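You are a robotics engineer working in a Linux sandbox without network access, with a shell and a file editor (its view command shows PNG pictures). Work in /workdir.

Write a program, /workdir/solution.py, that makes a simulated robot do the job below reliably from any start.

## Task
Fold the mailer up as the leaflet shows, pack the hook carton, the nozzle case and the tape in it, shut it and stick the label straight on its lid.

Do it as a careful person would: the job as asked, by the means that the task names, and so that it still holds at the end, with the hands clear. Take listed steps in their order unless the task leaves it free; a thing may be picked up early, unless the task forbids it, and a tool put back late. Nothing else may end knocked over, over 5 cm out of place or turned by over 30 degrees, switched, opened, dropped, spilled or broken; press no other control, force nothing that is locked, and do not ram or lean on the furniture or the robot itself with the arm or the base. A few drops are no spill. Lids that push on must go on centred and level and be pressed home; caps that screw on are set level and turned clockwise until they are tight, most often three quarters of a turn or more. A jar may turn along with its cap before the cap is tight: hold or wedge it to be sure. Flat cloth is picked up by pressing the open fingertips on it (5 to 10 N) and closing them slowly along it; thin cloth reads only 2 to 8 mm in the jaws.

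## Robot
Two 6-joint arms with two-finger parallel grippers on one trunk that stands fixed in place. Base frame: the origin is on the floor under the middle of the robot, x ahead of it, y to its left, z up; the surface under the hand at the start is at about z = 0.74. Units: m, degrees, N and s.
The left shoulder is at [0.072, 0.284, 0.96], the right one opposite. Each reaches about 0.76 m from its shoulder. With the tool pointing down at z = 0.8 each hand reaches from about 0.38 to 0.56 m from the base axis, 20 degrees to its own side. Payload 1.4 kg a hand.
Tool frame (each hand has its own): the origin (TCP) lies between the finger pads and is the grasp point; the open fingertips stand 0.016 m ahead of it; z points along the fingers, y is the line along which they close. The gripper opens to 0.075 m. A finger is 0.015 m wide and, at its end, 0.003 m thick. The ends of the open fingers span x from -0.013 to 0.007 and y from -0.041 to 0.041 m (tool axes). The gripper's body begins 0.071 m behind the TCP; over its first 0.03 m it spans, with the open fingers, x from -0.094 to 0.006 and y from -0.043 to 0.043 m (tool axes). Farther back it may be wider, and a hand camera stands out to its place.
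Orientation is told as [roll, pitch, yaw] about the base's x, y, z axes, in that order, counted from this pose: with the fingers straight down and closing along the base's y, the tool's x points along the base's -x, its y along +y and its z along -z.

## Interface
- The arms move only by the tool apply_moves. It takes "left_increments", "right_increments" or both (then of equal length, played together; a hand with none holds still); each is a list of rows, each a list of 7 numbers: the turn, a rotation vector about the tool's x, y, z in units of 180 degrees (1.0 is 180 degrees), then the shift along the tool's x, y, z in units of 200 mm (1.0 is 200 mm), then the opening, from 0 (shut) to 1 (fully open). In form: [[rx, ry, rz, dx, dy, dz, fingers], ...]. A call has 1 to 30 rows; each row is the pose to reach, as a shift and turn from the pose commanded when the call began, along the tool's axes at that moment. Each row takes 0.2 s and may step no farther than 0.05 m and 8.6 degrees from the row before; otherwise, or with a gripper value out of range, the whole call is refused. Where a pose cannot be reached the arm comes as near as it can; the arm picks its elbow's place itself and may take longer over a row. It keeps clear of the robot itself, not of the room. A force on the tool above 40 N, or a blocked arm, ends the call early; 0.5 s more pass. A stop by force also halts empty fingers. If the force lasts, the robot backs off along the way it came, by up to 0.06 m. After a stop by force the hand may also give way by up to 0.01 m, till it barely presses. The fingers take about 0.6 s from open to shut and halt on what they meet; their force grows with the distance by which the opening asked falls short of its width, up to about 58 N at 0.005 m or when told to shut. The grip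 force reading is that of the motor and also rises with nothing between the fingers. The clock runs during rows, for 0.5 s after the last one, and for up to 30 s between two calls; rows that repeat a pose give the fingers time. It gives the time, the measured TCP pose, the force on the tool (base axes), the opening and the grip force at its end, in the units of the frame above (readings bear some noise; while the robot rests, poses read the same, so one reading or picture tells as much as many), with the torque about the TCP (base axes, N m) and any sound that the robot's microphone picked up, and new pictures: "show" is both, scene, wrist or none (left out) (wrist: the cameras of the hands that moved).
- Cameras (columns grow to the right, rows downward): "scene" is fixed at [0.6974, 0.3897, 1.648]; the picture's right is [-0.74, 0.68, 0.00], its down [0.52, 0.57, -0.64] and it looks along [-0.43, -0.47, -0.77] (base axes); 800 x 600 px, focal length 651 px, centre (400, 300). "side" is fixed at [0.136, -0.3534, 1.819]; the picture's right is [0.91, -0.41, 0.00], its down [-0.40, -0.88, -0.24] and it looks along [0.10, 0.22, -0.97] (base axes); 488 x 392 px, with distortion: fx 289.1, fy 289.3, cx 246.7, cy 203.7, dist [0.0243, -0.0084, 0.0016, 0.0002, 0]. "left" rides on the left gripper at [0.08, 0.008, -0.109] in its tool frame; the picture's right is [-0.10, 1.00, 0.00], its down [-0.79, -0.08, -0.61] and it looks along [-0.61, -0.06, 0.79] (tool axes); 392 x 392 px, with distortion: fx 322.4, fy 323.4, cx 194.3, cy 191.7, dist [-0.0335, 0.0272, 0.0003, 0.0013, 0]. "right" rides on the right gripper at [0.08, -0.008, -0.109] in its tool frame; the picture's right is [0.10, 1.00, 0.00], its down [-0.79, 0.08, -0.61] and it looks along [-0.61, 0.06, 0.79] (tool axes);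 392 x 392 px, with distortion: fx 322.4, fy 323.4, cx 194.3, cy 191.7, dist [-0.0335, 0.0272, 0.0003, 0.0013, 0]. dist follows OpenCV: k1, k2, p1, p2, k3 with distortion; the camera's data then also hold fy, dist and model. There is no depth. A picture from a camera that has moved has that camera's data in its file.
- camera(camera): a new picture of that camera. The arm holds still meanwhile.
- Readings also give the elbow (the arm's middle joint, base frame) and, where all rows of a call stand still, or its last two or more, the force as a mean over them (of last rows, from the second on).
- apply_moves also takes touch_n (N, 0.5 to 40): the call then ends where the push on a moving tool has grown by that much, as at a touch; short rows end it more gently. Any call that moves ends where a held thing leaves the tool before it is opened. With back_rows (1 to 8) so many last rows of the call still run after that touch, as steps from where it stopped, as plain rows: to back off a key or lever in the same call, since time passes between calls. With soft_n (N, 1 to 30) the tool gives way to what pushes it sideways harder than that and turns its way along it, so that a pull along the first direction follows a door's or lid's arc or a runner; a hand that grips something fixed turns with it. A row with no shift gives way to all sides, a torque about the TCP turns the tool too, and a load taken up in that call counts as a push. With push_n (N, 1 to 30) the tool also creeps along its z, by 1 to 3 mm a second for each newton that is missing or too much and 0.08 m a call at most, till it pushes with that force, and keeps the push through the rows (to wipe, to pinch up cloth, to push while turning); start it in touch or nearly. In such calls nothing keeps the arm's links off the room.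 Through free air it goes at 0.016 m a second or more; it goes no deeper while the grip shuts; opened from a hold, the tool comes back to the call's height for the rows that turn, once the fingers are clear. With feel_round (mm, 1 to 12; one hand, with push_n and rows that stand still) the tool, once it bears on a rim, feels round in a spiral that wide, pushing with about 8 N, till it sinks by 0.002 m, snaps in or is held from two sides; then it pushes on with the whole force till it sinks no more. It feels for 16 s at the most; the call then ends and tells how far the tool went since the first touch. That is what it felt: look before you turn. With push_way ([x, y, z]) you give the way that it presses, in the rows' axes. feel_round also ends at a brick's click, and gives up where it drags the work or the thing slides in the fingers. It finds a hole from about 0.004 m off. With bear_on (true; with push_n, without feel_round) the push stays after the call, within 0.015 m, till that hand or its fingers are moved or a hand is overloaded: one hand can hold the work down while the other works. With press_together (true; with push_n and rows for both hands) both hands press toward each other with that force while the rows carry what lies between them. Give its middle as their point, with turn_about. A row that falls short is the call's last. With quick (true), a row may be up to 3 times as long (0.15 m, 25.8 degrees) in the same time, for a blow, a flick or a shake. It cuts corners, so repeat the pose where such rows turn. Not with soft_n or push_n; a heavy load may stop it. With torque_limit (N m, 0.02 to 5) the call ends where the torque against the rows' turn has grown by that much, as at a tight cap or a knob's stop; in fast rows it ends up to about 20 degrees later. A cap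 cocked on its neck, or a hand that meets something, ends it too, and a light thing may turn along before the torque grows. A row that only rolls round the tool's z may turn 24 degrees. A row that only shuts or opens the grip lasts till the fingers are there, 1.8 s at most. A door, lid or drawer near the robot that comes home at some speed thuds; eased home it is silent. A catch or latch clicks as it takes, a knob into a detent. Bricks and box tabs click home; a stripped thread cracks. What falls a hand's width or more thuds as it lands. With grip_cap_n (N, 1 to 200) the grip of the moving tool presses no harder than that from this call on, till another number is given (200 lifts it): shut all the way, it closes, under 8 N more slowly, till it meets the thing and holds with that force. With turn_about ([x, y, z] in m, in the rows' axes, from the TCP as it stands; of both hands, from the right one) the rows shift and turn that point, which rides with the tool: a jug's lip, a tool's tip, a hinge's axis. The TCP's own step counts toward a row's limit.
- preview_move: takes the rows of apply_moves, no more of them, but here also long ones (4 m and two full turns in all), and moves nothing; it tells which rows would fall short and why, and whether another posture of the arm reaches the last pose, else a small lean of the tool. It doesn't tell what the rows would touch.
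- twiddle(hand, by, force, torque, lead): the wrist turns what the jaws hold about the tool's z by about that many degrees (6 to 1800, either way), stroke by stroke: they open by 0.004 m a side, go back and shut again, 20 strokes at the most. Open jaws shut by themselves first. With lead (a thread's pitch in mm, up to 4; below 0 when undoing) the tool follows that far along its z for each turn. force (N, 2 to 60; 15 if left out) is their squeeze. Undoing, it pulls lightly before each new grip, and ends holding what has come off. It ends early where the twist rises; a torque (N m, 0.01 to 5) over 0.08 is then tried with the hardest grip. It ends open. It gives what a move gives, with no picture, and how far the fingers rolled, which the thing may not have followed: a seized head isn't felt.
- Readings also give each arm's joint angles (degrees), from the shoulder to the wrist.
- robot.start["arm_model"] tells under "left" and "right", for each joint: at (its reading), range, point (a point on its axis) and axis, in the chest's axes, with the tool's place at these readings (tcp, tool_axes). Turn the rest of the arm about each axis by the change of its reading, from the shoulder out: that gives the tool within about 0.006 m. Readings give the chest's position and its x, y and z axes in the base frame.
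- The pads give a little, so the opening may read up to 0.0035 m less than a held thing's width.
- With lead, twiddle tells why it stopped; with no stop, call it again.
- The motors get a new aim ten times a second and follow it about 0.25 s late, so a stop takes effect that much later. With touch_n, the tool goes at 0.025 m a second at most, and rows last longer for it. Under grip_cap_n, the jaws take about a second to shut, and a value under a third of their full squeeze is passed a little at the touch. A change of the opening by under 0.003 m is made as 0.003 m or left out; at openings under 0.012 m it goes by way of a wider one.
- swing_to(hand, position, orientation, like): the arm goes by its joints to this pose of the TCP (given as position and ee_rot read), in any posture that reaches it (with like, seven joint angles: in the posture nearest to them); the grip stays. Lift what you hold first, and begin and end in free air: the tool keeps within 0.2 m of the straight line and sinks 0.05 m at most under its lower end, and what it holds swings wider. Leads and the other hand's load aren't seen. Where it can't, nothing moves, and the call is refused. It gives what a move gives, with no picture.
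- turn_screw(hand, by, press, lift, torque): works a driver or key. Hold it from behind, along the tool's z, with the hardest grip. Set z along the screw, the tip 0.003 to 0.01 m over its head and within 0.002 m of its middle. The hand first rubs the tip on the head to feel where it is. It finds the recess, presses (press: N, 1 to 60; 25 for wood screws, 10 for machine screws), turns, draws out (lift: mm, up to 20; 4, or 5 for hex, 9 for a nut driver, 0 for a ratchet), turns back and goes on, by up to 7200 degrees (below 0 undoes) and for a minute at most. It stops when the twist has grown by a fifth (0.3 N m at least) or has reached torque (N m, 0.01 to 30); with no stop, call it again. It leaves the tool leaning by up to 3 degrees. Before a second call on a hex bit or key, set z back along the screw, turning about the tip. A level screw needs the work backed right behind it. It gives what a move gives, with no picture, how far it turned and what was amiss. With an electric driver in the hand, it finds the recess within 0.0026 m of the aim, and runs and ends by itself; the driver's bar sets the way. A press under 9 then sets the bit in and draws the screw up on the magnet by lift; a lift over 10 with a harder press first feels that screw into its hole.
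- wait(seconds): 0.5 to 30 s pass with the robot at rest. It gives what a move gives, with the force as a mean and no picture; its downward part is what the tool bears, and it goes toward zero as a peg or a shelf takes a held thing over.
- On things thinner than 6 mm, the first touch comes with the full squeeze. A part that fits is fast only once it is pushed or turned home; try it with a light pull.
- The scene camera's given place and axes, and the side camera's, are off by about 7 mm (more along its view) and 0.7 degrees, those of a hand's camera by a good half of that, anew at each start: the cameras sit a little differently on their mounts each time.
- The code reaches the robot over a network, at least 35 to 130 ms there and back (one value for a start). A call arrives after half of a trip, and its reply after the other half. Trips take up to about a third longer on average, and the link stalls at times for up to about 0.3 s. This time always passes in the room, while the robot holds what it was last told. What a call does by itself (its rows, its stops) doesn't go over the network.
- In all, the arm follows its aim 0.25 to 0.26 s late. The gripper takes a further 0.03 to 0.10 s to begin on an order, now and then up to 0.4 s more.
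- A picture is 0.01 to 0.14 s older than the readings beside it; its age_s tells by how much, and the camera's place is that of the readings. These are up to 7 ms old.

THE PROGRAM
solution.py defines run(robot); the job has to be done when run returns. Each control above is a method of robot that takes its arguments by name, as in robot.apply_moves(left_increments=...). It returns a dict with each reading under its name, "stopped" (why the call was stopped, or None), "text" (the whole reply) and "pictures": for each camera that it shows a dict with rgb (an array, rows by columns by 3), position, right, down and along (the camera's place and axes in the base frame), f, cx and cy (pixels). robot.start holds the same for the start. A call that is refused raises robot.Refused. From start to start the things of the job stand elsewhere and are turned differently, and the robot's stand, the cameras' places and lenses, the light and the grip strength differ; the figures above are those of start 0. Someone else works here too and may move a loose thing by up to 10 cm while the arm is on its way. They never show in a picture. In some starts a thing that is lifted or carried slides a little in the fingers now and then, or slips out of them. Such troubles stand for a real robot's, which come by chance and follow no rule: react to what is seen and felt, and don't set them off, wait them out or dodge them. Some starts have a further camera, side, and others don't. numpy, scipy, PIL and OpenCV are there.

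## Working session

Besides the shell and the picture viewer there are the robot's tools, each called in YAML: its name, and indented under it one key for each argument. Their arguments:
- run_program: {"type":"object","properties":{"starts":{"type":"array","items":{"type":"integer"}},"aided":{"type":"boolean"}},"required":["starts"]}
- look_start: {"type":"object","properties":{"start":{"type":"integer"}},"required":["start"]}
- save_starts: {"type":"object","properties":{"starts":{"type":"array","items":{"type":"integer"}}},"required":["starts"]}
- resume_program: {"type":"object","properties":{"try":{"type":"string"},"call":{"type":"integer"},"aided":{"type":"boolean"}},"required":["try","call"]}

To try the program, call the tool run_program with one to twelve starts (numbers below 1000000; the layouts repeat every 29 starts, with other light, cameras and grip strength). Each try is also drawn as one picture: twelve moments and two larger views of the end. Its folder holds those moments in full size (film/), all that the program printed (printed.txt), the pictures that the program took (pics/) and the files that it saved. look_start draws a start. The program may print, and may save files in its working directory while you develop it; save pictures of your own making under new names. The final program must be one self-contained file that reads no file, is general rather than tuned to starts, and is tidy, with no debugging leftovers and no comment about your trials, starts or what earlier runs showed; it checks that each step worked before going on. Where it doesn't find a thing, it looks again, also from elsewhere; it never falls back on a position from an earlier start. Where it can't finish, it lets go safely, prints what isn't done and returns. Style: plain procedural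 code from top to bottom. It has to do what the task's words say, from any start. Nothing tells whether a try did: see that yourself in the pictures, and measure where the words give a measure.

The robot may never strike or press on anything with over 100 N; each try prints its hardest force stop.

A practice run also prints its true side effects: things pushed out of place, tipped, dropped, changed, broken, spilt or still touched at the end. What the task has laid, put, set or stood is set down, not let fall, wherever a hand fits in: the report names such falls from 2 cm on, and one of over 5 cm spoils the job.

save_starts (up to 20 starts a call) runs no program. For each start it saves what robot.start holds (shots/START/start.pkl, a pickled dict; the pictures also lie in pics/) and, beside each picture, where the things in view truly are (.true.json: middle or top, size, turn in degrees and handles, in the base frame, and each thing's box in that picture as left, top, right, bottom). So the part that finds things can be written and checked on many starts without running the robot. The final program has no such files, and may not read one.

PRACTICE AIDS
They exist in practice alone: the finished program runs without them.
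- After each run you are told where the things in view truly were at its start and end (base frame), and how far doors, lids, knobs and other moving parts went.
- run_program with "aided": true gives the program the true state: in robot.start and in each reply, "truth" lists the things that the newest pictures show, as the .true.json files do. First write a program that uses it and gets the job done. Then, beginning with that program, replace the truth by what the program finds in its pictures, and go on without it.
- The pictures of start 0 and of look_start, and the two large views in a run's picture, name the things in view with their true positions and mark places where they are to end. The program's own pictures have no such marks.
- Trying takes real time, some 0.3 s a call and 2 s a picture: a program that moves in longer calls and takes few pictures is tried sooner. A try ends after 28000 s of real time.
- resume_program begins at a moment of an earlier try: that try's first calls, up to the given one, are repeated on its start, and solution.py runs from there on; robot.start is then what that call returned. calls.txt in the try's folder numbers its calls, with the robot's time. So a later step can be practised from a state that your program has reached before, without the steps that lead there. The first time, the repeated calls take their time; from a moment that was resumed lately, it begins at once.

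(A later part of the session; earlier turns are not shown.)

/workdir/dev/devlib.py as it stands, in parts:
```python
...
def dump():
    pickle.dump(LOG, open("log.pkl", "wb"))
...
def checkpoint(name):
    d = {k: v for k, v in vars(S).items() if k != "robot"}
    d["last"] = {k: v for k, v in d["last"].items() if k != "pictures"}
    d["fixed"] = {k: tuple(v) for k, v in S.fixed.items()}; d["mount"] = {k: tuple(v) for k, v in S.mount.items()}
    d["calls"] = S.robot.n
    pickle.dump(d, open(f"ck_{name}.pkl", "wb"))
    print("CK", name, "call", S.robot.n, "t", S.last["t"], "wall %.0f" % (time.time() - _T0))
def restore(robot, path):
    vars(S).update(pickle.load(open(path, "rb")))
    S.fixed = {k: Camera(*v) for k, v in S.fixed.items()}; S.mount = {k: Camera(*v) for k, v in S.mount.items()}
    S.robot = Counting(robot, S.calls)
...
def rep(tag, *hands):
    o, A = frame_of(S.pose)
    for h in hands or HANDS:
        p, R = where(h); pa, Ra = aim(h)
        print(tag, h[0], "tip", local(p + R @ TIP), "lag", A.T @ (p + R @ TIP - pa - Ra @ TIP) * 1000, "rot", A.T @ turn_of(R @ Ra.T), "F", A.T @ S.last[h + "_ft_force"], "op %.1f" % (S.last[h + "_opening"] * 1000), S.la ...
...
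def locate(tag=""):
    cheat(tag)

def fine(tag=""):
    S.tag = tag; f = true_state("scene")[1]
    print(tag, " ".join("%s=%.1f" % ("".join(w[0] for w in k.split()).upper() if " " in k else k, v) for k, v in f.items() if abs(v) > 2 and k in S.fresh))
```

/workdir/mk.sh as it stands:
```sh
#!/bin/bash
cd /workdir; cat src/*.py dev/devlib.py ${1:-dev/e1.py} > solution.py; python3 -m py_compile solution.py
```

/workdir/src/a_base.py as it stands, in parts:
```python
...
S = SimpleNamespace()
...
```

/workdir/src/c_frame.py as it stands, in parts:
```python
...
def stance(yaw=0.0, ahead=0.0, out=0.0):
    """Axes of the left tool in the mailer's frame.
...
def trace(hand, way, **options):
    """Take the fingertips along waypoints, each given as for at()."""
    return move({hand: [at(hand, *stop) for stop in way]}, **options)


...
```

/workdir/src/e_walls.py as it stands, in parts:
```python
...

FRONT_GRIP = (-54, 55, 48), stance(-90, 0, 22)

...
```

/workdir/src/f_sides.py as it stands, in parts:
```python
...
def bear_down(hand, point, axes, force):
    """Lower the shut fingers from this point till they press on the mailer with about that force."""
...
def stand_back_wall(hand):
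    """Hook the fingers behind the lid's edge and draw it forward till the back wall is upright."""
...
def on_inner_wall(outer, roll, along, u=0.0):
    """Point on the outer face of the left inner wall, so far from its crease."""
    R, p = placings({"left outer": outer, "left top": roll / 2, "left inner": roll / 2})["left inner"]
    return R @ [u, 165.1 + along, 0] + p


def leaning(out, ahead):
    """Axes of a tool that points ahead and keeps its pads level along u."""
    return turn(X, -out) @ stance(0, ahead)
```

resume_program:
  try: "057_start28"
  call: 164
  aided: true

```text
start 28: the program ran to its end; ended at 250 s after 34 calls; force stops 0; side effects: order box front is still touched; order box right side is still touched; order box right inner is still touched; picture: runs/060_start28/film.png
truly, at the start (base frame, m): mailer middle [0.33, 0.002, 0.741], turned -86.0 degrees; hook carton middle [0.574, -0.285, 0.752], turned -83.0 degrees; mailer inside top [0.334, 0.002, 0.743], turned -86.0 degrees; nozzle case middle [0.494, -0.289, 0.752], turned -93.0 degrees; tape middle [0.414, -0.293, 0.752], turned 93.0 degrees; label middle [0.349, 0.374, 0.815], turned -88.0 degrees; mailer left outer wall middle [0.321, 0.127, 0.741], turned to -0.0 degrees (shut 90.0, open 0.0); mailer left wall top middle [0.319, 0.163, 0.741], turned to 0.0 degrees (shut 90.0, open 0.0); mailer left back ear middle [0.407, 0.121, 0.741], turned to 0.0 degrees (shut 90.0, open 0.0); mailer left front ear middle [0.237, 0.109, 0.741], turned to -0.0 degrees (shut 90.0, open 0.0); mailer left inner wall middle [0.316, 0.198, 0.741], turned to 0.0 degrees (shut 90.0, open 0.0); mailer back wall middle [0.416, 0.007, 0.741], turned to -0.0 degrees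 (shut 90.0, open 0.0); mailer front wall middle [0.244, -0.004, 0.741], turned to 0.0 degrees (shut 90.0, open 0.0); mailer left lid wing middle [0.494, 0.119, 0.741], turned to 0.0 degrees (shut 90.0, open 0.0); mailer lid middle [0.501, 0.013, 0.741], turned to -0.0 degrees (shut 90.0, open 0.0); mailer right outer wall middle [0.338, -0.124, 0.741], turned to -0.0 degrees (shut 90.0, open 0.0)
truly, at the end (base frame, m): mailer middle [0.392, 0.042, 0.742], turned -83.0 degrees; hook carton middle [0.574, -0.285, 0.752], turned -83.0 degrees; mailer inside top [0.396, 0.043, 0.743], turned -83.0 degrees; nozzle case middle [0.494, -0.289, 0.752], turned -93.0 degrees; tape middle [0.414, -0.293, 0.752], turned 93.0 degrees; label middle [0.349, 0.374, 0.815], turned -88.0 degrees; mailer right outer wall middle [0.402, -0.05, 0.774], turned to 90.4 degrees (shut 90.0, open 0.0); mailer right inner wall middle [0.402, -0.044, 0.778], turned to 120.2 degrees (shut 90.0, open 0.0); mailer right front ear middle [0.372, -0.05, 0.773], turned to 89.9 degrees (shut 90.0, open 0.0); mailer right wall top middle [0.402, -0.047, 0.808], turned to 59.4 degrees (shut 90.0, open 0.0); mailer right back ear middle [0.437, -0.043, 0.776], turned to 89.9 degrees (shut 90.0, open 0.0); mailer left front ear middle [0.326, 0.149, 0.773], turned to 1.1 degrees (shut 90.0, open 0.0); mailer front wall middle [0.338, 0.036, 0.774], turned to 89.9 degrees (shut 90.0, open 0.0); mailer left outer wall middle [0.377, 0.168, 0.742], turned to 0.6 degrees (shut 90.0, open 0.0); mailer back wall middle [0.451, 0.049, 0.774], turned to 80.7 degrees (shut 90.0, open 0.0); mailer left wall top middle [0.373, 0.203, 0.742], turned to 1.1 degrees (shut 90.0, open 0.0)
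truly, parts that move: mailer left outer wall turns from 90 (shut) to 0 (open) degrees: -0 at the start, -0 to 0.7 on the way, 0.6 at the end; mailer left wall top turns from 90 (shut) to 0 (open) degrees: 0 at the start, 0 to 1.1 on the way, 1.1 at the end; mailer left back ear turns from 90 (shut) to 0 (open) degrees: 0 at the start, 0 to 0.6 on the way, 0.6 at the end; mailer left front ear turns from 90 (shut) to 0 (open) degrees: -0 at the start, -0 to 1.1 on the way, 1.1 at the end; mailer left inner wall turns from 90 (shut) to 0 (open) degrees: 0 at the start, 0 to 0.2 on the way, 0.2 at the end; mailer back wall turns from 90 (shut) to 0 (open) degrees: -0 at the start, -0 to 90.8 on the way, 80.7 at the end; mailer front wall turns from 90 (shut) to 0 (open) degrees: 0 at the start, 0 to 90 on the way, 89.9 at the end; mailer left lid wing turns from 90 (shut) to 0 (open) degrees: 0 at the start, 0 to 0.1 on the way, 0.1 at the end
open 16 RFE=89.5 RO=89.9 RT=62.4 RI=112.3 back=80.2 RBE=89.6 RW=-16.3 front=90.0
shut RFE=89.8 RO=90.3 RT=61.3 RI=118.4 back=80.3 RBE=89.9 RW=-16.3 front=90.0
 r tip [ -1.6 -88.2  17. ] lag [3.4 1.8 3. ] rot [ 0.1 -0.7 -0.3] F [-3.4 -2.9  1.9] op 8.4 
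open 16 RFE=89.6 RO=90.0 RT=57.4 RI=116.7 back=80.4 RBE=89.6 RW=-16.3 front=90.0
shut RFE=89.9 RO=90.4 RT=58.9 RI=120.7 back=80.4 RBE=89.9 RW=-16.3 front=90.0
 r tip [ -2.7 -89.   17.1] lag [2.3 1.  3.1] rot [ 0.2 -0.5 -0.1] F [-0.6 -1.   1.9] op 8.1 
open 30 RFE=89.5 RO=89.6 RT=56.0 RI=111.5 back=80.4 RBE=89.4 RW=-16.3 front=90.0
shut RFE=89.9 RO=90.4 RT=58.7 RI=120.8 back=80.5 RBE=89.9 RW=-16.3 front=90.0
 r tip [ -3.7 -88.9  16.2] lag [1.3 1.1 2.2] rot [ 0.4 -0.4 -0.2] F [-0.9  0.5  3.8] op 8.4 
open 30 RFE=89.5 RO=89.7 RT=56.3 RI=112.4 back=80.5 RBE=89.4 RW=-16.3 front=90.0
shut RFE=89.9 RO=90.4 RT=58.7 RI=120.9 back=80.5 RBE=89.9 RW=-16.3 front=90.0
 r tip [ -3.8 -88.6  16.2] lag [1.2 1.4 2.2] rot [ 0.3 -0.5  0. ] F [-0.8  1.2  1.6] op 8.4 
open 45 RFE=89.4 RO=89.2 RT=54.8 RI=107.0 back=80.5 RBE=89.3 RW=-16.3 front=90.0
shut RFE=89.9 RO=90.4 RT=58.1 RI=121.4 back=80.6 RBE=89.9 front=90.0
 r tip [ -3.9 -88.5  16.4] lag [1.1 1.5 2.4] rot [ 0.1 -0.5 -0.1] F [-1.  -1.  -0.1] op 8.1 
open 45 RFE=89.4 RO=89.1 RT=54.0 RI=106.3 back=80.6 RBE=89.3 RW=-16.3 front=90.0
shut RFE=89.9 RO=90.4 RT=57.9 RI=121.6 back=80.6 RBE=89.9 front=90.0
 r tip [ -4.2 -89.7  16.6] lag [0.8 0.3 2.6] rot [ 0.2 -0.3 -0.1] F [2.  4.3 3.4] op 8.1 
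dv 8 RFE=90.0 RO=90.4 RT=58.5 RI=120.0 back=80.6 RBE=90.0 front=90.0
dv -8 RFE=90.0 RO=90.4 RT=59.1 RI=119.9 back=80.7 RBE=90.0 front=90.0
dv 12 RFE=90.0 RO=90.4 RT=59.6 RI=119.7 back=80.7 RBE=90.0 front=90.0
dv -12 RFE=89.9 RO=90.3 RT=59.2 RI=118.9 back=80.7 RBE=89.9 front=89.9
shut RFE=89.9 RO=90.4 RT=59.4 RI=120.2 back=80.7 RBE=89.9 front=89.9
 r tip [ -4.6 -91.   14.8] lag [ 0.4 -1.   0.8] rot [-0.  -0.2 -0.6] F [1.7 2.1 2.5] op 8.4 
CK a call 198 t 249.4 wall 147
```

```bash
cd /workdir && cat > dev/e1.py <<'EOF'
def run(robot):
    restore(robot, "/workdir/runs/060_start28/ck_a.pkl")
    hand = "right"; A = leaning(0, 25)
    for cap in (8, 16):
        trace(hand, [((-5, 90, 14), A, 20)], rest=2)
        trace(hand, [((-5, 90, 42), A, 20)], step=0.01); fine("up")
        trace(hand, [((-5, 90, 42), A, 0)], rest=6, grip_cap_n=cap); fine("shut %d" % cap); rep("", hand); print(S.last["right_grip_force"])
        for z in (34, 28, 18):
            trace(hand, [((-5, 90, z), A, 0)], step=0.004); fine("z %d" % z); rep("", hand)
    checkpoint("a")
    dump()
EOF
./mk.sh
```

```text
(no output)
```

resume_program:
  try: "060_start28"
  call: 198
  aided: true

```text
start 28: the program ran to its end; ended at 259 s after 10 calls; force stops 1, the hardest at 40 N; side effects: order box front is still touched; order box right side is still touched; order box right inner is still touched; picture: runs/061_start28/film.png
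truly, at the start (base frame, m): mailer middle [0.33, 0.002, 0.741], turned -86.0 degrees; hook carton middle [0.574, -0.285, 0.752], turned -83.0 degrees; mailer inside top [0.334, 0.002, 0.743], turned -86.0 degrees; nozzle case middle [0.494, -0.289, 0.752], turned -93.0 degrees; tape middle [0.414, -0.293, 0.752], turned 93.0 degrees; label middle [0.349, 0.374, 0.815], turned -88.0 degrees; mailer left outer wall middle [0.321, 0.127, 0.741], turned to -0.0 degrees (shut 90.0, open 0.0); mailer left wall top middle [0.319, 0.163, 0.741], turned to 0.0 degrees (shut 90.0, open 0.0); mailer left back ear middle [0.407, 0.121, 0.741], turned to 0.0 degrees (shut 90.0, open 0.0); mailer left front ear middle [0.237, 0.109, 0.741], turned to -0.0 degrees (shut 90.0, open 0.0); mailer left inner wall middle [0.316, 0.198, 0.741], turned to 0.0 degrees (shut 90.0, open 0.0); mailer back wall middle [0.416, 0.007, 0.741], turned to -0.0 degrees (shut 90.0, open 0.0); mailer front wall middle [0.244, -0.004, 0.741], turned to 0.0 degrees (shut 90.0, open 0.0); mailer left lid wing middle [0.494, 0.119, 0.741], turned to 0.0 degrees (shut 90.0, open 0.0); mailer lid middle [0.501, 0.013, 0.741], turned to -0.0 degrees (shut 90.0, open 0.0); mailer right outer wall middle [0.338, -0.124, 0.741], turned to -0.0 degrees (shut 90.0, open 0.0)
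truly, at the end (base frame, m): mailer middle [0.392, 0.042, 0.741], turned -83.0 degrees; hook carton middle [0.574, -0.285, 0.752], turned -83.0 degrees; mailer inside top [0.396, 0.043, 0.743], turned -83.0 degrees; nozzle case middle [0.494, -0.289, 0.752], turned -93.0 degrees; tape middle [0.414, -0.293, 0.752], turned 93.0 degrees; label middle [0.349, 0.374, 0.815], turned -88.0 degrees; mailer right wall top middle [0.402, -0.047, 0.808], turned to 60.5 degrees (shut 90.0, open 0.0); mailer right inner wall middle [0.402, -0.044, 0.778], turned to 119.1 degrees (shut 90.0, open 0.0); mailer right outer wall middle [0.403, -0.05, 0.774], turned to 90.4 degrees (shut 90.0, open 0.0); mailer right front ear middle [0.372, -0.05, 0.773], turned to 89.9 degrees (shut 90.0, open 0.0); mailer right back ear middle [0.437, -0.043, 0.776], turned to 90.0 degrees (shut 90.0, open 0.0); mailer left front ear middle [0.326, 0.149, 0.773], turned to 1.1 degrees (shut 90.0, open 0.0); mailer front wall middle [0.338, 0.036, 0.774], turned to 89.9 degrees (shut 90.0, open 0.0); mailer left outer wall middle [0.377, 0.167, 0.742], turned to 0.6 degrees (shut 90.0, open 0.0); mailer right lid wing middle [0.482, -0.053, 0.857], turned to -16.3 degrees (shut 90.0, open 0.0); mailer back wall middle [0.451, 0.049, 0.774], turned to 80.8 degrees (shut 90.0, open 0.0)
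truly, parts that move: mailer left outer wall turns from 90 (shut) to 0 (open) degrees: -0 at the start, -0 to 0.7 on the way, 0.6 at the end; mailer left wall top turns from 90 (shut) to 0 (open) degrees: 0 at the start, 0 to 1.1 on the way, 1.1 at the end; mailer left back ear turns from 90 (shut) to 0 (open) degrees: 0 at the start, 0 to 0 on the way, 0 at the end; mailer left front ear turns from 90 (shut) to 0 (open) degrees: -0 at the start, -0 to 1.1 on the way, 1.1 at the end; mailer left inner wall turns from 90 (shut) to 0 (open) degrees: 0 at the start, 0 to 0 on the way, 0 at the end; mailer back wall turns from 90 (shut) to 0 (open) degrees: -0 at the start, -0 to 80.8 on the way, 80.8 at the end; mailer front wall turns from 90 (shut) to 0 (open) degrees: 0 at the start, 0 to 90 on the way, 89.9 at the end; mailer left lid wing turns from 90 (shut) to 0 (open) degrees: 0 at the start, 0 to 0 on the way, 0 at the end
up RFE=89.4 RO=89.2 RT=51.5 RI=108.5 back=80.7 RBE=89.3 RW=-16.3 front=89.9
shut 8 RFE=89.9 RO=90.4 RT=58.4 RI=121.1 back=80.7 RBE=90.0 RW=-16.3 front=89.9
 r tip [ -6.4 -90.1  42.8] lag [-1.4 -0.1  0.8] rot [-0.  -0.3 -0.2] F [0.9 2.1 0.9] op 8.4 
30.1
z 34 RFE=89.9 RO=90.4 RT=59.1 RI=120.5 back=80.7 RBE=90.0 RW=-16.3 front=89.9
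 r tip [ -6.1 -91.2  40.8] lag [-1.1 -1.2  6.8] rot [-0.1 -0.4 -0.2] F [-2.6 -0.5 16.4] op 8.4 
z 28 RFE=90.0 RO=90.4 RT=59.8 RI=119.7 back=80.8 RBE=90.0 RW=-16.3 front=89.9
 r tip [ -6.3 -91.9  38.6] lag [-1.3 -1.9 10.6] rot [-0.4 -0.2 -0.3] F [-11.1  -4.3  26.7] op 8.4 
SHORT stopped in row 3 (right hand): the force on the tool passed its limit at 40 N (the readings are from after the stop); the commanded pose is now the measured one []
```

```bash
cd /workdir && cat > dev/e1.py <<'EOF'
def run(robot):
    restore(robot, "/workdir/runs/057_start28/ck_a.pkl")
    hand = "right"
    def st(A, BC, al, out, ah, op, u=-5):
        axes = leaning(out, ah)
        return on_inner_wall(A, BC, al, u) + 3 * axes[:, 1], axes, op, -1
    trace(hand, [st(45, 15, 45, 50, 15, 0), st(70, 20, 40, 45, 20, 0), st(90, 35, 28, 30, 25, 10), st(90, 60, 22, 15, 25, 30)], step=0.02); fine("60"); rep("", hand)
    A = leaning(0, 25)
    for v, z, op in ((68, 68, 36), (68, 58, 34), (68, 46, 32), (70, 34, 29), (74, 24, 24), (80, 16, 17), (85, 10, 0)):
        trace(hand, [((-5, v, z), A, op, -1) if op else ((-5, 90, z), A, 0)], step=0.008, rest=0 if op else 3); fine("z %d" % z); rep("", hand)
    checkpoint("a")
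    trace(hand, [((-5, 90, 14), leaning(0, 25), 40)], rest=3)
    trace(hand, [((-5, 90, 100), leaning(0, 25), 40), ((-5, 190, 130), leaning(20, 15), 40)]); locate("off"); checkpoint("b")
    dump()
EOF
./mk.sh
```

```text
(no output)
```

resume_program:
  try: "057_start28"
  call: 151
  aided: true

```text
start 28: the program ran to its end; ended at 232 s after 20 calls; force stops 0; side effects: order box front is still touched; picture: runs/062_start28/film.png
truly, at the start (base frame, m): mailer middle [0.33, 0.002, 0.741], turned -86.0 degrees; hook carton middle [0.574, -0.285, 0.752], turned -83.0 degrees; mailer inside top [0.334, 0.002, 0.743], turned -86.0 degrees; nozzle case middle [0.494, -0.289, 0.752], turned -93.0 degrees; tape middle [0.414, -0.293, 0.752], turned 93.0 degrees; label middle [0.349, 0.374, 0.815], turned -88.0 degrees; mailer left outer wall middle [0.321, 0.127, 0.741], turned to -0.0 degrees (shut 90.0, open 0.0); mailer left wall top middle [0.319, 0.163, 0.741], turned to 0.0 degrees (shut 90.0, open 0.0); mailer left back ear middle [0.407, 0.121, 0.741], turned to 0.0 degrees (shut 90.0, open 0.0); mailer left front ear middle [0.237, 0.109, 0.741], turned to -0.0 degrees (shut 90.0, open 0.0); mailer left inner wall middle [0.316, 0.198, 0.741], turned to 0.0 degrees (shut 90.0, open 0.0); mailer back wall middle [0.416, 0.007, 0.741], turned to -0.0 degrees (shut 90.0, open 0.0); mailer front wall middle [0.244, -0.004, 0.741], turned to 0.0 degrees (shut 90.0, open 0.0); mailer left lid wing middle [0.494, 0.119, 0.741], turned to 0.0 degrees (shut 90.0, open 0.0); mailer lid middle [0.501, 0.013, 0.741], turned to -0.0 degrees (shut 90.0, open 0.0); mailer right outer wall middle [0.338, -0.124, 0.741], turned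 to -0.0 degrees (shut 90.0, open 0.0)
truly, at the end (base frame, m): mailer middle [0.391, 0.044, 0.742], turned -83.0 degrees; hook carton middle [0.574, -0.285, 0.752], turned -83.0 degrees; mailer inside top [0.395, 0.045, 0.743], turned -83.0 degrees; nozzle case middle [0.494, -0.289, 0.752], turned -93.0 degrees; tape middle [0.414, -0.293, 0.752], turned 93.0 degrees; label middle [0.349, 0.374, 0.815], turned -88.0 degrees; mailer left front ear middle [0.325, 0.151, 0.773], turned to 1.1 degrees (shut 90.0, open 0.0); mailer front wall middle [0.338, 0.038, 0.774], turned to 90.0 degrees (shut 90.0, open 0.0); mailer left outer wall middle [0.376, 0.169, 0.742], turned to 0.7 degrees (shut 90.0, open 0.0); mailer right wall top middle [0.408, -0.09, 0.795], turned to 36.2 degrees (shut 90.0, open 0.0); mailer right inner wall middle [0.404, -0.063, 0.815], turned to 62.3 degrees (shut 90.0, open 0.0); mailer left wall top middle [0.372, 0.205, 0.742], turned to 1.1 degrees (shut 90.0, open 0.0); mailer left back ear middle [0.436, 0.164, 0.772], turned to 0.6 degrees (shut 90.0, open 0.0); mailer right lid wing middle [0.483, -0.05, 0.857], turned to -16.3 degrees (shut 90.0, open 0.0); mailer back wall middle [0.451, 0.051, 0.774], turned to 80.4 degrees (shut 90.0, open 0.0); mailer right outer wall middle [0.405, -0.069, 0.767], turned to 50.5 degrees (shut 90.0, open 0.0)
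truly, parts that move: mailer left outer wall turns from 90 (shut) to 0 (open) degrees: -0 at the start, -0 to 0.7 on the way, 0.7 at the end; mailer left wall top turns from 90 (shut) to 0 (open) degrees: 0 at the start, 0 to 1.1 on the way, 1.1 at the end; mailer left back ear turns from 90 (shut) to 0 (open) degrees: 0 at the start, 0 to 0.6 on the way, 0.6 at the end; mailer left front ear turns from 90 (shut) to 0 (open) degrees: -0 at the start, -0 to 1.1 on the way, 1.1 at the end; mailer left inner wall turns from 90 (shut) to 0 (open) degrees: 0 at the start, 0 to 0.2 on the way, 0.2 at the end; mailer back wall turns from 90 (shut) to 0 (open) degrees: -0 at the start, -0 to 90.8 on the way, 80.4 at the end; mailer front wall turns from 90 (shut) to 0 (open) degrees: 0 at the start, 0 to 90 on the way, 90 at the end; mailer left lid wing turns from 90 (shut) to 0 (open) degrees: 0 at the start, 0 to 0.1 on the way, 0.1 at the end
60 RFE=90.0 RO=90.4 RT=38.7 RI=14.8 back=78.1 RBE=90.2 RW=-16.3 front=90.0
 r tip [ -3.  -86.   84.6] lag [2.  3.1 4.6] rot [ 1.1 -0.6  0.2] F [-3.7 -2.   3.2] op 30.0 
z 68 RFE=89.6 RO=90.1 RT=49.6 RI=49.3 back=78.7 RBE=90.5 RW=-16.3 front=90.0
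 r tip [ -2.6 -82.4  71.4] lag [2.4 3.6 3.4] rot [ 0.9 -0.7  0.3] F [-0.8 -0.7  2.6] op 36.0 
z 58 RFE=89.4 RO=89.1 RT=62.6 RI=55.5 back=78.9 RBE=89.7 RW=-16.3 front=90.0
 r tip [ -2.1 -81.9  62.7] lag [2.9 3.1 4.7] rot [ 0.9 -0.7  0.3] F [-0.3  0.   4.3] op 33.0 
z 46 RFE=89.4 RO=88.4 RT=71.1 RI=65.8 back=79.1 RBE=90.1 RW=-16.3 front=90.0
 r tip [  0.2 -80.5  50.8] lag [5.2 3.5 4.8] rot [ 1.  -1.   0.1] F [1.4 0.2 3.8] op 30.3 
z 34 RFE=89.4 RO=88.6 RT=66.8 RI=85.6 back=79.3 RBE=89.1 RW=-16.3 front=90.0
 r tip [  0.6 -81.4  37.9] lag [5.6 3.1 3.9] rot [ 0.7 -1.  -0. ] F [1.6 3.2 0.7] op 28.2 
z 24 RFE=89.4 RO=89.0 RT=65.4 RI=96.0 back=79.3 RBE=89.2 RW=-16.3 front=90.0
 r tip [ -0.  -83.   28.8] lag [5.  3.  4.8] rot [ 1.  -1.1 -0.3] F [0.2 1.6 3.3] op 24.0 
z 16 RFE=89.5 RO=89.7 RT=63.8 RI=109.1 back=79.7 RBE=89.6 RW=-16.3 front=90.0
 r tip [ -0.2 -86.5  20.3] lag [4.8 2.  4.3] rot [ 0.6 -1.1 -0.4] F [-0.9 -1.8  4. ] op 15.3 
z 10 RFE=89.8 RO=90.2 RT=62.9 RI=116.9 back=80.2 RBE=89.8 RW=-16.3 front=90.0
 r tip [ -0.7 -89.   18. ] lag [4.3 1.  8. ] rot [ 0.1 -1.  -0.3] F [-0.1  0.1 13.7] op 8.4 
CK a call 167 t 227.8 wall 77
off t231 moved [0. 0.] 0 tilt 0 RFE=90? RO=50 RT=36 RI=62 back=80 RBE=90? RW=-16 front=90
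CK b call 171 t 231.3 wall 89
```

```bash
cd /workdir && cat > dev/e1.py <<'EOF'
def run(robot):
    restore(robot, "/workdir/runs/057_start28/ck_a.pkl")
    hand = "right"
    def st(A, BC, al, out, ah, op, u=-5):
        axes = leaning(out, ah)
        return on_inner_wall(A, BC, al, u) + 3 * axes[:, 1], axes, op, -1
    trace(hand, [st(45, 15, 45, 50, 15, 0), st(70, 20, 40, 45, 20, 0), st(90, 35, 28, 30, 25, 10), st(90, 60, 22, 15, 25, 30)], step=0.02)
    A = leaning(0, 25)
    trace(hand, [((-5, v, z), A, op, -1) for v, z, op in ((68, 68, 36), (68, 58, 34), (68, 50, 32))], step=0.008); fine("half"); checkpoint("a")
    point, axes = FRONT_GRIP
    trace("left", [(point, axes, 0)]); trace("left", [(point, axes, 45)], rest=2)
    trace("left", [(point - 60 * axes[:, 2], axes, 45), ((0, 200, 190), stance(0, 25, 45), 0)]); locate("released")
    stand_back_wall("left"); locate("stood")
    trace("left", [((0, 200, 190), stance(0, 25, 45), 0), (point - 60 * axes[:, 2] - [8, 0, 0], axes, 50)])
    trace("left", [(point - [8, 0, 0], axes, 50)], step=0.02)
    trace("left", [(point, axes, 0)], rest=3); bear_down("left", point, axes, 15); locate("front"); checkpoint("b")
    for v, z, op in ((70, 34, 29), (74, 24, 24), (80, 16, 17), (85, 10, 0)):
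        trace(hand, [((-5, v, z), A, op, -1) if op else ((-5, 90, z), A, 0)], step=0.008, rest=0 if op else 3); fine("z %d" % z); rep("", hand)
    checkpoint("c")
    trace(hand, [((-5, 90, 14), leaning(0, 25), 40)], rest=3)
    trace(hand, [((-5, 90, 100), leaning(0, 25), 40), ((-5, 190, 130), leaning(20, 15), 40)]); locate("off"); checkpoint("d")
    dump()
EOF
./mk.sh
```

```text
(no output)
```

resume_program:
  try: "057_start28"
  call: 151
  aided: true

```text
start 28: the program crashed; ended at 236 s after 14 calls; force stops 0; side effects: order box right side is still touched; order box right inner is still touched; picture: runs/063_start28/film.png
truly, at the start (base frame, m): mailer middle [0.33, 0.002, 0.741], turned -86.0 degrees; hook carton middle [0.574, -0.285, 0.752], turned -83.0 degrees; mailer inside top [0.334, 0.002, 0.743], turned -86.0 degrees; nozzle case middle [0.494, -0.289, 0.752], turned -93.0 degrees; tape middle [0.414, -0.293, 0.752], turned 93.0 degrees; label middle [0.349, 0.374, 0.815], turned -88.0 degrees; mailer left outer wall middle [0.321, 0.127, 0.741], turned to -0.0 degrees (shut 90.0, open 0.0); mailer left wall top middle [0.319, 0.163, 0.741], turned to 0.0 degrees (shut 90.0, open 0.0); mailer left back ear middle [0.407, 0.121, 0.741], turned to 0.0 degrees (shut 90.0, open 0.0); mailer left front ear middle [0.237, 0.109, 0.741], turned to -0.0 degrees (shut 90.0, open 0.0); mailer left inner wall middle [0.316, 0.198, 0.741], turned to 0.0 degrees (shut 90.0, open 0.0); mailer back wall middle [0.416, 0.007, 0.741], turned to -0.0 degrees (shut 90.0, open 0.0); mailer front wall middle [0.244, -0.004, 0.741], turned to 0.0 degrees (shut 90.0, open 0.0); mailer left lid wing middle [0.494, 0.119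, 0.741], turned to 0.0 degrees (shut 90.0, open 0.0); mailer lid middle [0.501, 0.013, 0.741], turned to -0.0 degrees (shut 90.0, open 0.0); mailer right outer wall middle [0.338, -0.124, 0.741], turned to -0.0 degrees (shut 90.0, open 0.0)
truly, at the end (base frame, m): mailer middle [0.389, 0.042, 0.741], turned -81.0 degrees; hook carton middle [0.574, -0.285, 0.752], turned -83.0 degrees; mailer inside top [0.392, 0.042, 0.743], turned -81.0 degrees; nozzle case middle [0.494, -0.289, 0.752], turned -93.0 degrees; tape middle [0.414, -0.293, 0.752], turned 93.0 degrees; label middle [0.349, 0.374, 0.815], turned -88.0 degrees; mailer right wall top middle [0.403, -0.049, 0.808], turned to 70.9 degrees (shut 90.0, open 0.0); mailer right inner wall middle [0.399, -0.023, 0.788], turned to 62.1 degrees (shut 90.0, open 0.0); mailer right outer wall middle [0.403, -0.052, 0.774], turned to 87.9 degrees (shut 90.0, open 0.0); mailer right front ear middle [0.366, -0.053, 0.777], turned to 89.2 degrees (shut 90.0, open 0.0); mailer right back ear middle [0.435, -0.042, 0.774], turned to 89.2 degrees (shut 90.0, open 0.0); mailer left front ear middle [0.312, 0.145, 0.772], turned to 1.1 degrees (shut 90.0, open 0.0); mailer right lid wing middle [0.473, -0.051, 0.858], turned to -16.3 degrees (shut 90.0, open 0.0); mailer front wall middle [0.329, 0.032, 0.773], turned to 78.6 degrees (shut 90.0, open 0.0); mailer back wall middle [0.444, 0.051, 0.774], turned to 85.4 degrees (shut 90.0, open 0.0); mailer lid middle [0.45, 0.052, 0.859], turned to 0.9 degrees (shut 90.0, open 0.0)
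truly, parts that move: mailer left outer wall turns from 90 (shut) to 0 (open) degrees: -0 at the start, -0 to 0.7 on the way, 0 at the end; mailer left wall top turns from 90 (shut) to 0 (open) degrees: 0 at the start, 0 to 1.1 on the way, 1.1 at the end; mailer left back ear turns from 90 (shut) to 0 (open) degrees: 0 at the start, 0 to 0.6 on the way, 0.6 at the end; mailer left front ear turns from 90 (shut) to 0 (open) degrees: -0 at the start, -0 to 1.1 on the way, 1.1 at the end; mailer left inner wall turns from 90 (shut) to 0 (open) degrees: 0 at the start, 0 to 0 on the way, 0 at the end; mailer back wall turns from 90 (shut) to 0 (open) degrees: -0 at the start, -0 to 85.7 on the way, 85.4 at the end; mailer front wall turns from 90 (shut) to 0 (open) degrees: 0 at the start, 0 to 90 on the way, 78.6 at the end; mailer left lid wing turns from 90 (shut) to 0 (open) degrees: 0 at the start, 0 to 0.1 on the way, 0.1 at the end
half RFE=89.3 RO=87.4 RT=69.6 RI=60.3 back=78.9 RBE=88.8 RW=-16.3 front=90.0
CK a call 154 t 219.8 wall 24
released t226 moved [ 1.9 -1.2] 0 tilt 0 RFE=89 RO=88 RT=71 RI=61 back=79 RBE=89 RW=-16 front=79
stood t233 moved [-4.1 -0.5] 2 tilt 0 RFE=90 RO=88 RT=71? RI=62 back=86 RBE=89 RW=-16 front=79
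Traceback (most recent call last):
  File "solution.py", line 842, in run
    trace("left", [(point - [8, 0, 0], axes, 50)], step=0.02)
                    ~~~~~~^~~~~~~~~~~
TypeError: unsupported operand type(s) for -: 'tuple' and 'list'
```

```bash
cd /workdir && sed -i 's/^FRONT_GRIP = (-54, 55, 48)/FRONT_GRIP = np.array([-54.0, 55, 48])/' src/e_walls.py && python3 - <<'EOF'
s = open("dev/e1.py").read()
a = s.index("    trace(hand, [st(45"); b = s.index("    point, axes = FRONT_GRIP")
s = s[:a] + "    A = leaning(0, 25)\n" + s[b:]
s = s.replace("057_start28/ck_a", "063_start28/ck_a")
open("dev/e1.py", "w").write(s)
EOF
./mk.sh; grep -n FRONT_GRIP src/e_walls.py
```

```text
59:FRONT_GRIP = np.array([-54.0, 55, 48]), stance(-90, 0, 22)
69:    point, axes = FRONT_GRIP
```

resume_program:
  try: "063_start28"
  call: 154
  aided: true

```text
start 28: the program ran to its end; ended at 250 s after 29 calls; force stops 0; side effects: order box front is still touched; picture: runs/064_start28/film.png
truly, at the start (base frame, m): mailer middle [0.33, 0.002, 0.741], turned -86.0 degrees; hook carton middle [0.574, -0.285, 0.752], turned -83.0 degrees; mailer inside top [0.334, 0.002, 0.743], turned -86.0 degrees; nozzle case middle [0.494, -0.289, 0.752], turned -93.0 degrees; tape middle [0.414, -0.293, 0.752], turned 93.0 degrees; label middle [0.349, 0.374, 0.815], turned -88.0 degrees; mailer left outer wall middle [0.321, 0.127, 0.741], turned to -0.0 degrees (shut 90.0, open 0.0); mailer left wall top middle [0.319, 0.163, 0.741], turned to 0.0 degrees (shut 90.0, open 0.0); mailer left back ear middle [0.407, 0.121, 0.741], turned to 0.0 degrees (shut 90.0, open 0.0); mailer left front ear middle [0.237, 0.109, 0.741], turned to -0.0 degrees (shut 90.0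, open 0.0); mailer left inner wall middle [0.316, 0.198, 0.741], turned to 0.0 degrees (shut 90.0, open 0.0); mailer back wall middle [0.416, 0.007, 0.741], turned to -0.0 degrees (shut 90.0, open 0.0); mailer front wall middle [0.244, -0.004, 0.741], turned to 0.0 degrees (shut 90.0, open 0.0); mailer left lid wing middle [0.494, 0.119, 0.741], turned to 0.0 degrees (shut 90.0, open 0.0); mailer lid middle [0.501, 0.013, 0.741], turned to -0.0 degrees (shut 90.0, open 0.0); mailer right outer wall middle [0.338, -0.124, 0.741], turned to -0.0 degrees (shut 90.0, open 0.0)
truly, at the end (base frame, m): mailer middle [0.388, 0.042, 0.741], turned -81.0 degrees; hook carton middle [0.574, -0.285, 0.752], turned -83.0 degrees; mailer inside top [0.392, 0.042, 0.743], turned -81.0 degrees; nozzle case middle [0.494, -0.289, 0.752], turned -93.0 degrees; tape middle [0.414, -0.293, 0.752], turned 93.0 degrees; label middle [0.349, 0.374, 0.815], turned -88.0 degrees; mailer left front ear middle [0.318, 0.146, 0.773], turned to 1.1 degrees (shut 90.0, open 0.0); mailer front wall middle [0.335, 0.033, 0.774], turned to 90.4 degrees (shut 90.0, open 0.0); mailer left outer wall middle [0.369, 0.166, 0.742], turned to 0.0 degrees (shut 90.0, open 0.0); mailer right wall top middle [0.409, -0.091, 0.795], turned to 47.4 degrees (shut 90.0, open 0.0); mailer right inner wall middle [0.404, -0.061, 0.811], turned to 58.9 degrees (shut 90.0, open 0.0); mailer right lid wing middle [0.479, -0.05, 0.857], turned to -16.3 degrees (shut 90.0, open 0.0); mailer left back ear middle [0.428, 0.163, 0.772], turned to 0.6 degrees (shut 90.0, open 0.0); mailer back wall middle [0.446, 0.051, 0.774], turned to 82.4 degrees (shut 90.0, open 0.0); mailer left wall top middle [0.363, 0.202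, 0.742], turned to 0.9 degrees (shut 90.0, open 0.0); mailer left lid wing middle [0.44, 0.157, 0.858], turned to 0.1 degrees (shut 90.0, open 0.0)
truly, parts that move: mailer left outer wall turns from 90 (shut) to 0 (open) degrees: -0 at the start, -0 to 0.7 on the way, 0 at the end; mailer left wall top turns from 90 (shut) to 0 (open) degrees: 0 at the start, 0 to 1.1 on the way, 0.9 at the end; mailer left back ear turns from 90 (shut) to 0 (open) degrees: 0 at the start, 0 to 0.6 on the way, 0.6 at the end; mailer left front ear turns from 90 (shut) to 0 (open) degrees: -0 at the start, -0 to 1.1 on the way, 1.1 at the end; mailer left inner wall turns from 90 (shut) to 0 (open) degrees: 0 at the start, 0 to 0 on the way, 0 at the end; mailer back wall turns from 90 (shut) to 0 (open) degrees: -0 at the start, -0 to 85.7 on the way, 82.4 at the end; mailer front wall turns from 90 (shut) to 0 (open) degrees: 0 at the start, 0 to 90.4 on the way, 90.4 at the end; mailer left lid wing turns from 90 (shut) to 0 (open) degrees: 0 at the start, 0 to 0.1 on the way, 0.1 at the end
released t226 moved [ 1.9 -1.2] 0 tilt 0 RFE=89 RO=88 RT=71 RI=61 back=79 RBE=89 RW=-16 front=79
stood t233 moved [-5.2 -1.3] 2 tilt 0 RFE=90 RO=88 RT=71? RI=62 back=86 RBE=89 RW=-16 front=79
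front t241 moved [0. 0.] 0 tilt 0 RFE=89 RO=88 RT=71? RI=61 back=83 RBE=89 RW=-16 front=90
CK b call 171 t 240.7 wall 71
z 34 RFE=89.5 RO=89.6 RI=63.5 back=83.3 RBE=89.4 RW=-16.3 front=90.0
 r tip [ -1.2 -81.1  38.7] lag [3.8 3.4 4.7] rot [ 0.8 -0.9 -0.3] F [-0.4  0.6  3.2] op 27.3 
z 24 RFE=89.5 RO=89.6 RI=74.0 back=83.5 RBE=89.4 RW=-16.3 front=90.1
 r tip [ -1.8 -83.1  28.5] lag [3.2 2.9 4.5] rot [ 0.6 -1.  -0.3] F [0.  0.3 3.1] op 22.5 
z 16 RFE=89.4 RO=89.2 RI=94.7 back=83.5 RBE=89.4 RW=-16.3 front=90.2
 r tip [ -2.4 -86.   22.2] lag [2.6 2.5 6.2] rot [ 0.8 -1.1 -0.4] F [0.8 0.9 4. ] op 18.3 
z 10 RFE=89.6 RO=90.0 RI=111.3 back=83.4 RBE=89.5 RW=-16.3 front=90.2
 r tip [ -3.  -89.2  17.5] lag [2.  0.8 7.5] rot [ 0.2 -0.7 -0.2] F [-3.1  0.5 16. ] op 8.4 
CK c call 179 t 246.0 wall 91
off t250 moved [0.2 1. ] 0 tilt 0 RFE=89? RO=50 RT=71? RI=59 back=82 RBE=89? RW=-16 front=90
CK d call 183 t 249.5 wall 103
```

```bash
cd /workdir && ls && ls src dev && wc -l src/* dev/*.py && ls runs | tail -5 && cat mk.sh
```

```text
__pycache__
dev
mk.sh
pics
runs
shots
solution.py
src
start0
v
dev:
cal0.py
cal1.py
devlib.py
e1.py
e2.py
e_back.py
e_back2.py
e_front.py
fit0.py
geo.py
kin.py
lay.py
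lib0.py
load.py
maps.py
p1.py
p2.py
p3.py
r1.py
reach.py
refine.py
show.py
t1.py
tips.py
vis0.py

src:
a_base.py
b_cam.py
c_frame.py
d_model.py
e_walls.py
f_sides.py
  201 src/a_base.py
  260 src/b_cam.py
   72 src/c_frame.py
   47 src/d_model.py
   72 src/e_walls.py
   69 src/f_sides.py
   41 dev/cal0.py
   45 dev/cal1.py
  106 dev/devlib.py
   20 dev/e1.py
   19 dev/e2.py
   27 dev/e_back.py
   20 dev/e_back2.py
   32 dev/e_front.py
   73 dev/fit0.py
   93 dev/geo.py
   21 dev/kin.py
    5 dev/lay.py
   89 dev/lib0.py
   10 dev/load.py
   16 dev/maps.py
   26 dev/p1.py
   21 dev/p2.py
   17 dev/p3.py
   10 dev/r1.py
   19 dev/reach.py
   22 dev/refine.py
   21 dev/show.py
   13 dev/t1.py
   30 dev/tips.py
   27 dev/vis0.py
 1544 total
060_start28
061_start28
062_start28
063_start28
064_start28
#!/bin/bash
cd /workdir; cat src/*.py dev/devlib.py ${1:-dev/e1.py} > solution.py; python3 -m py_compile solution.py
```

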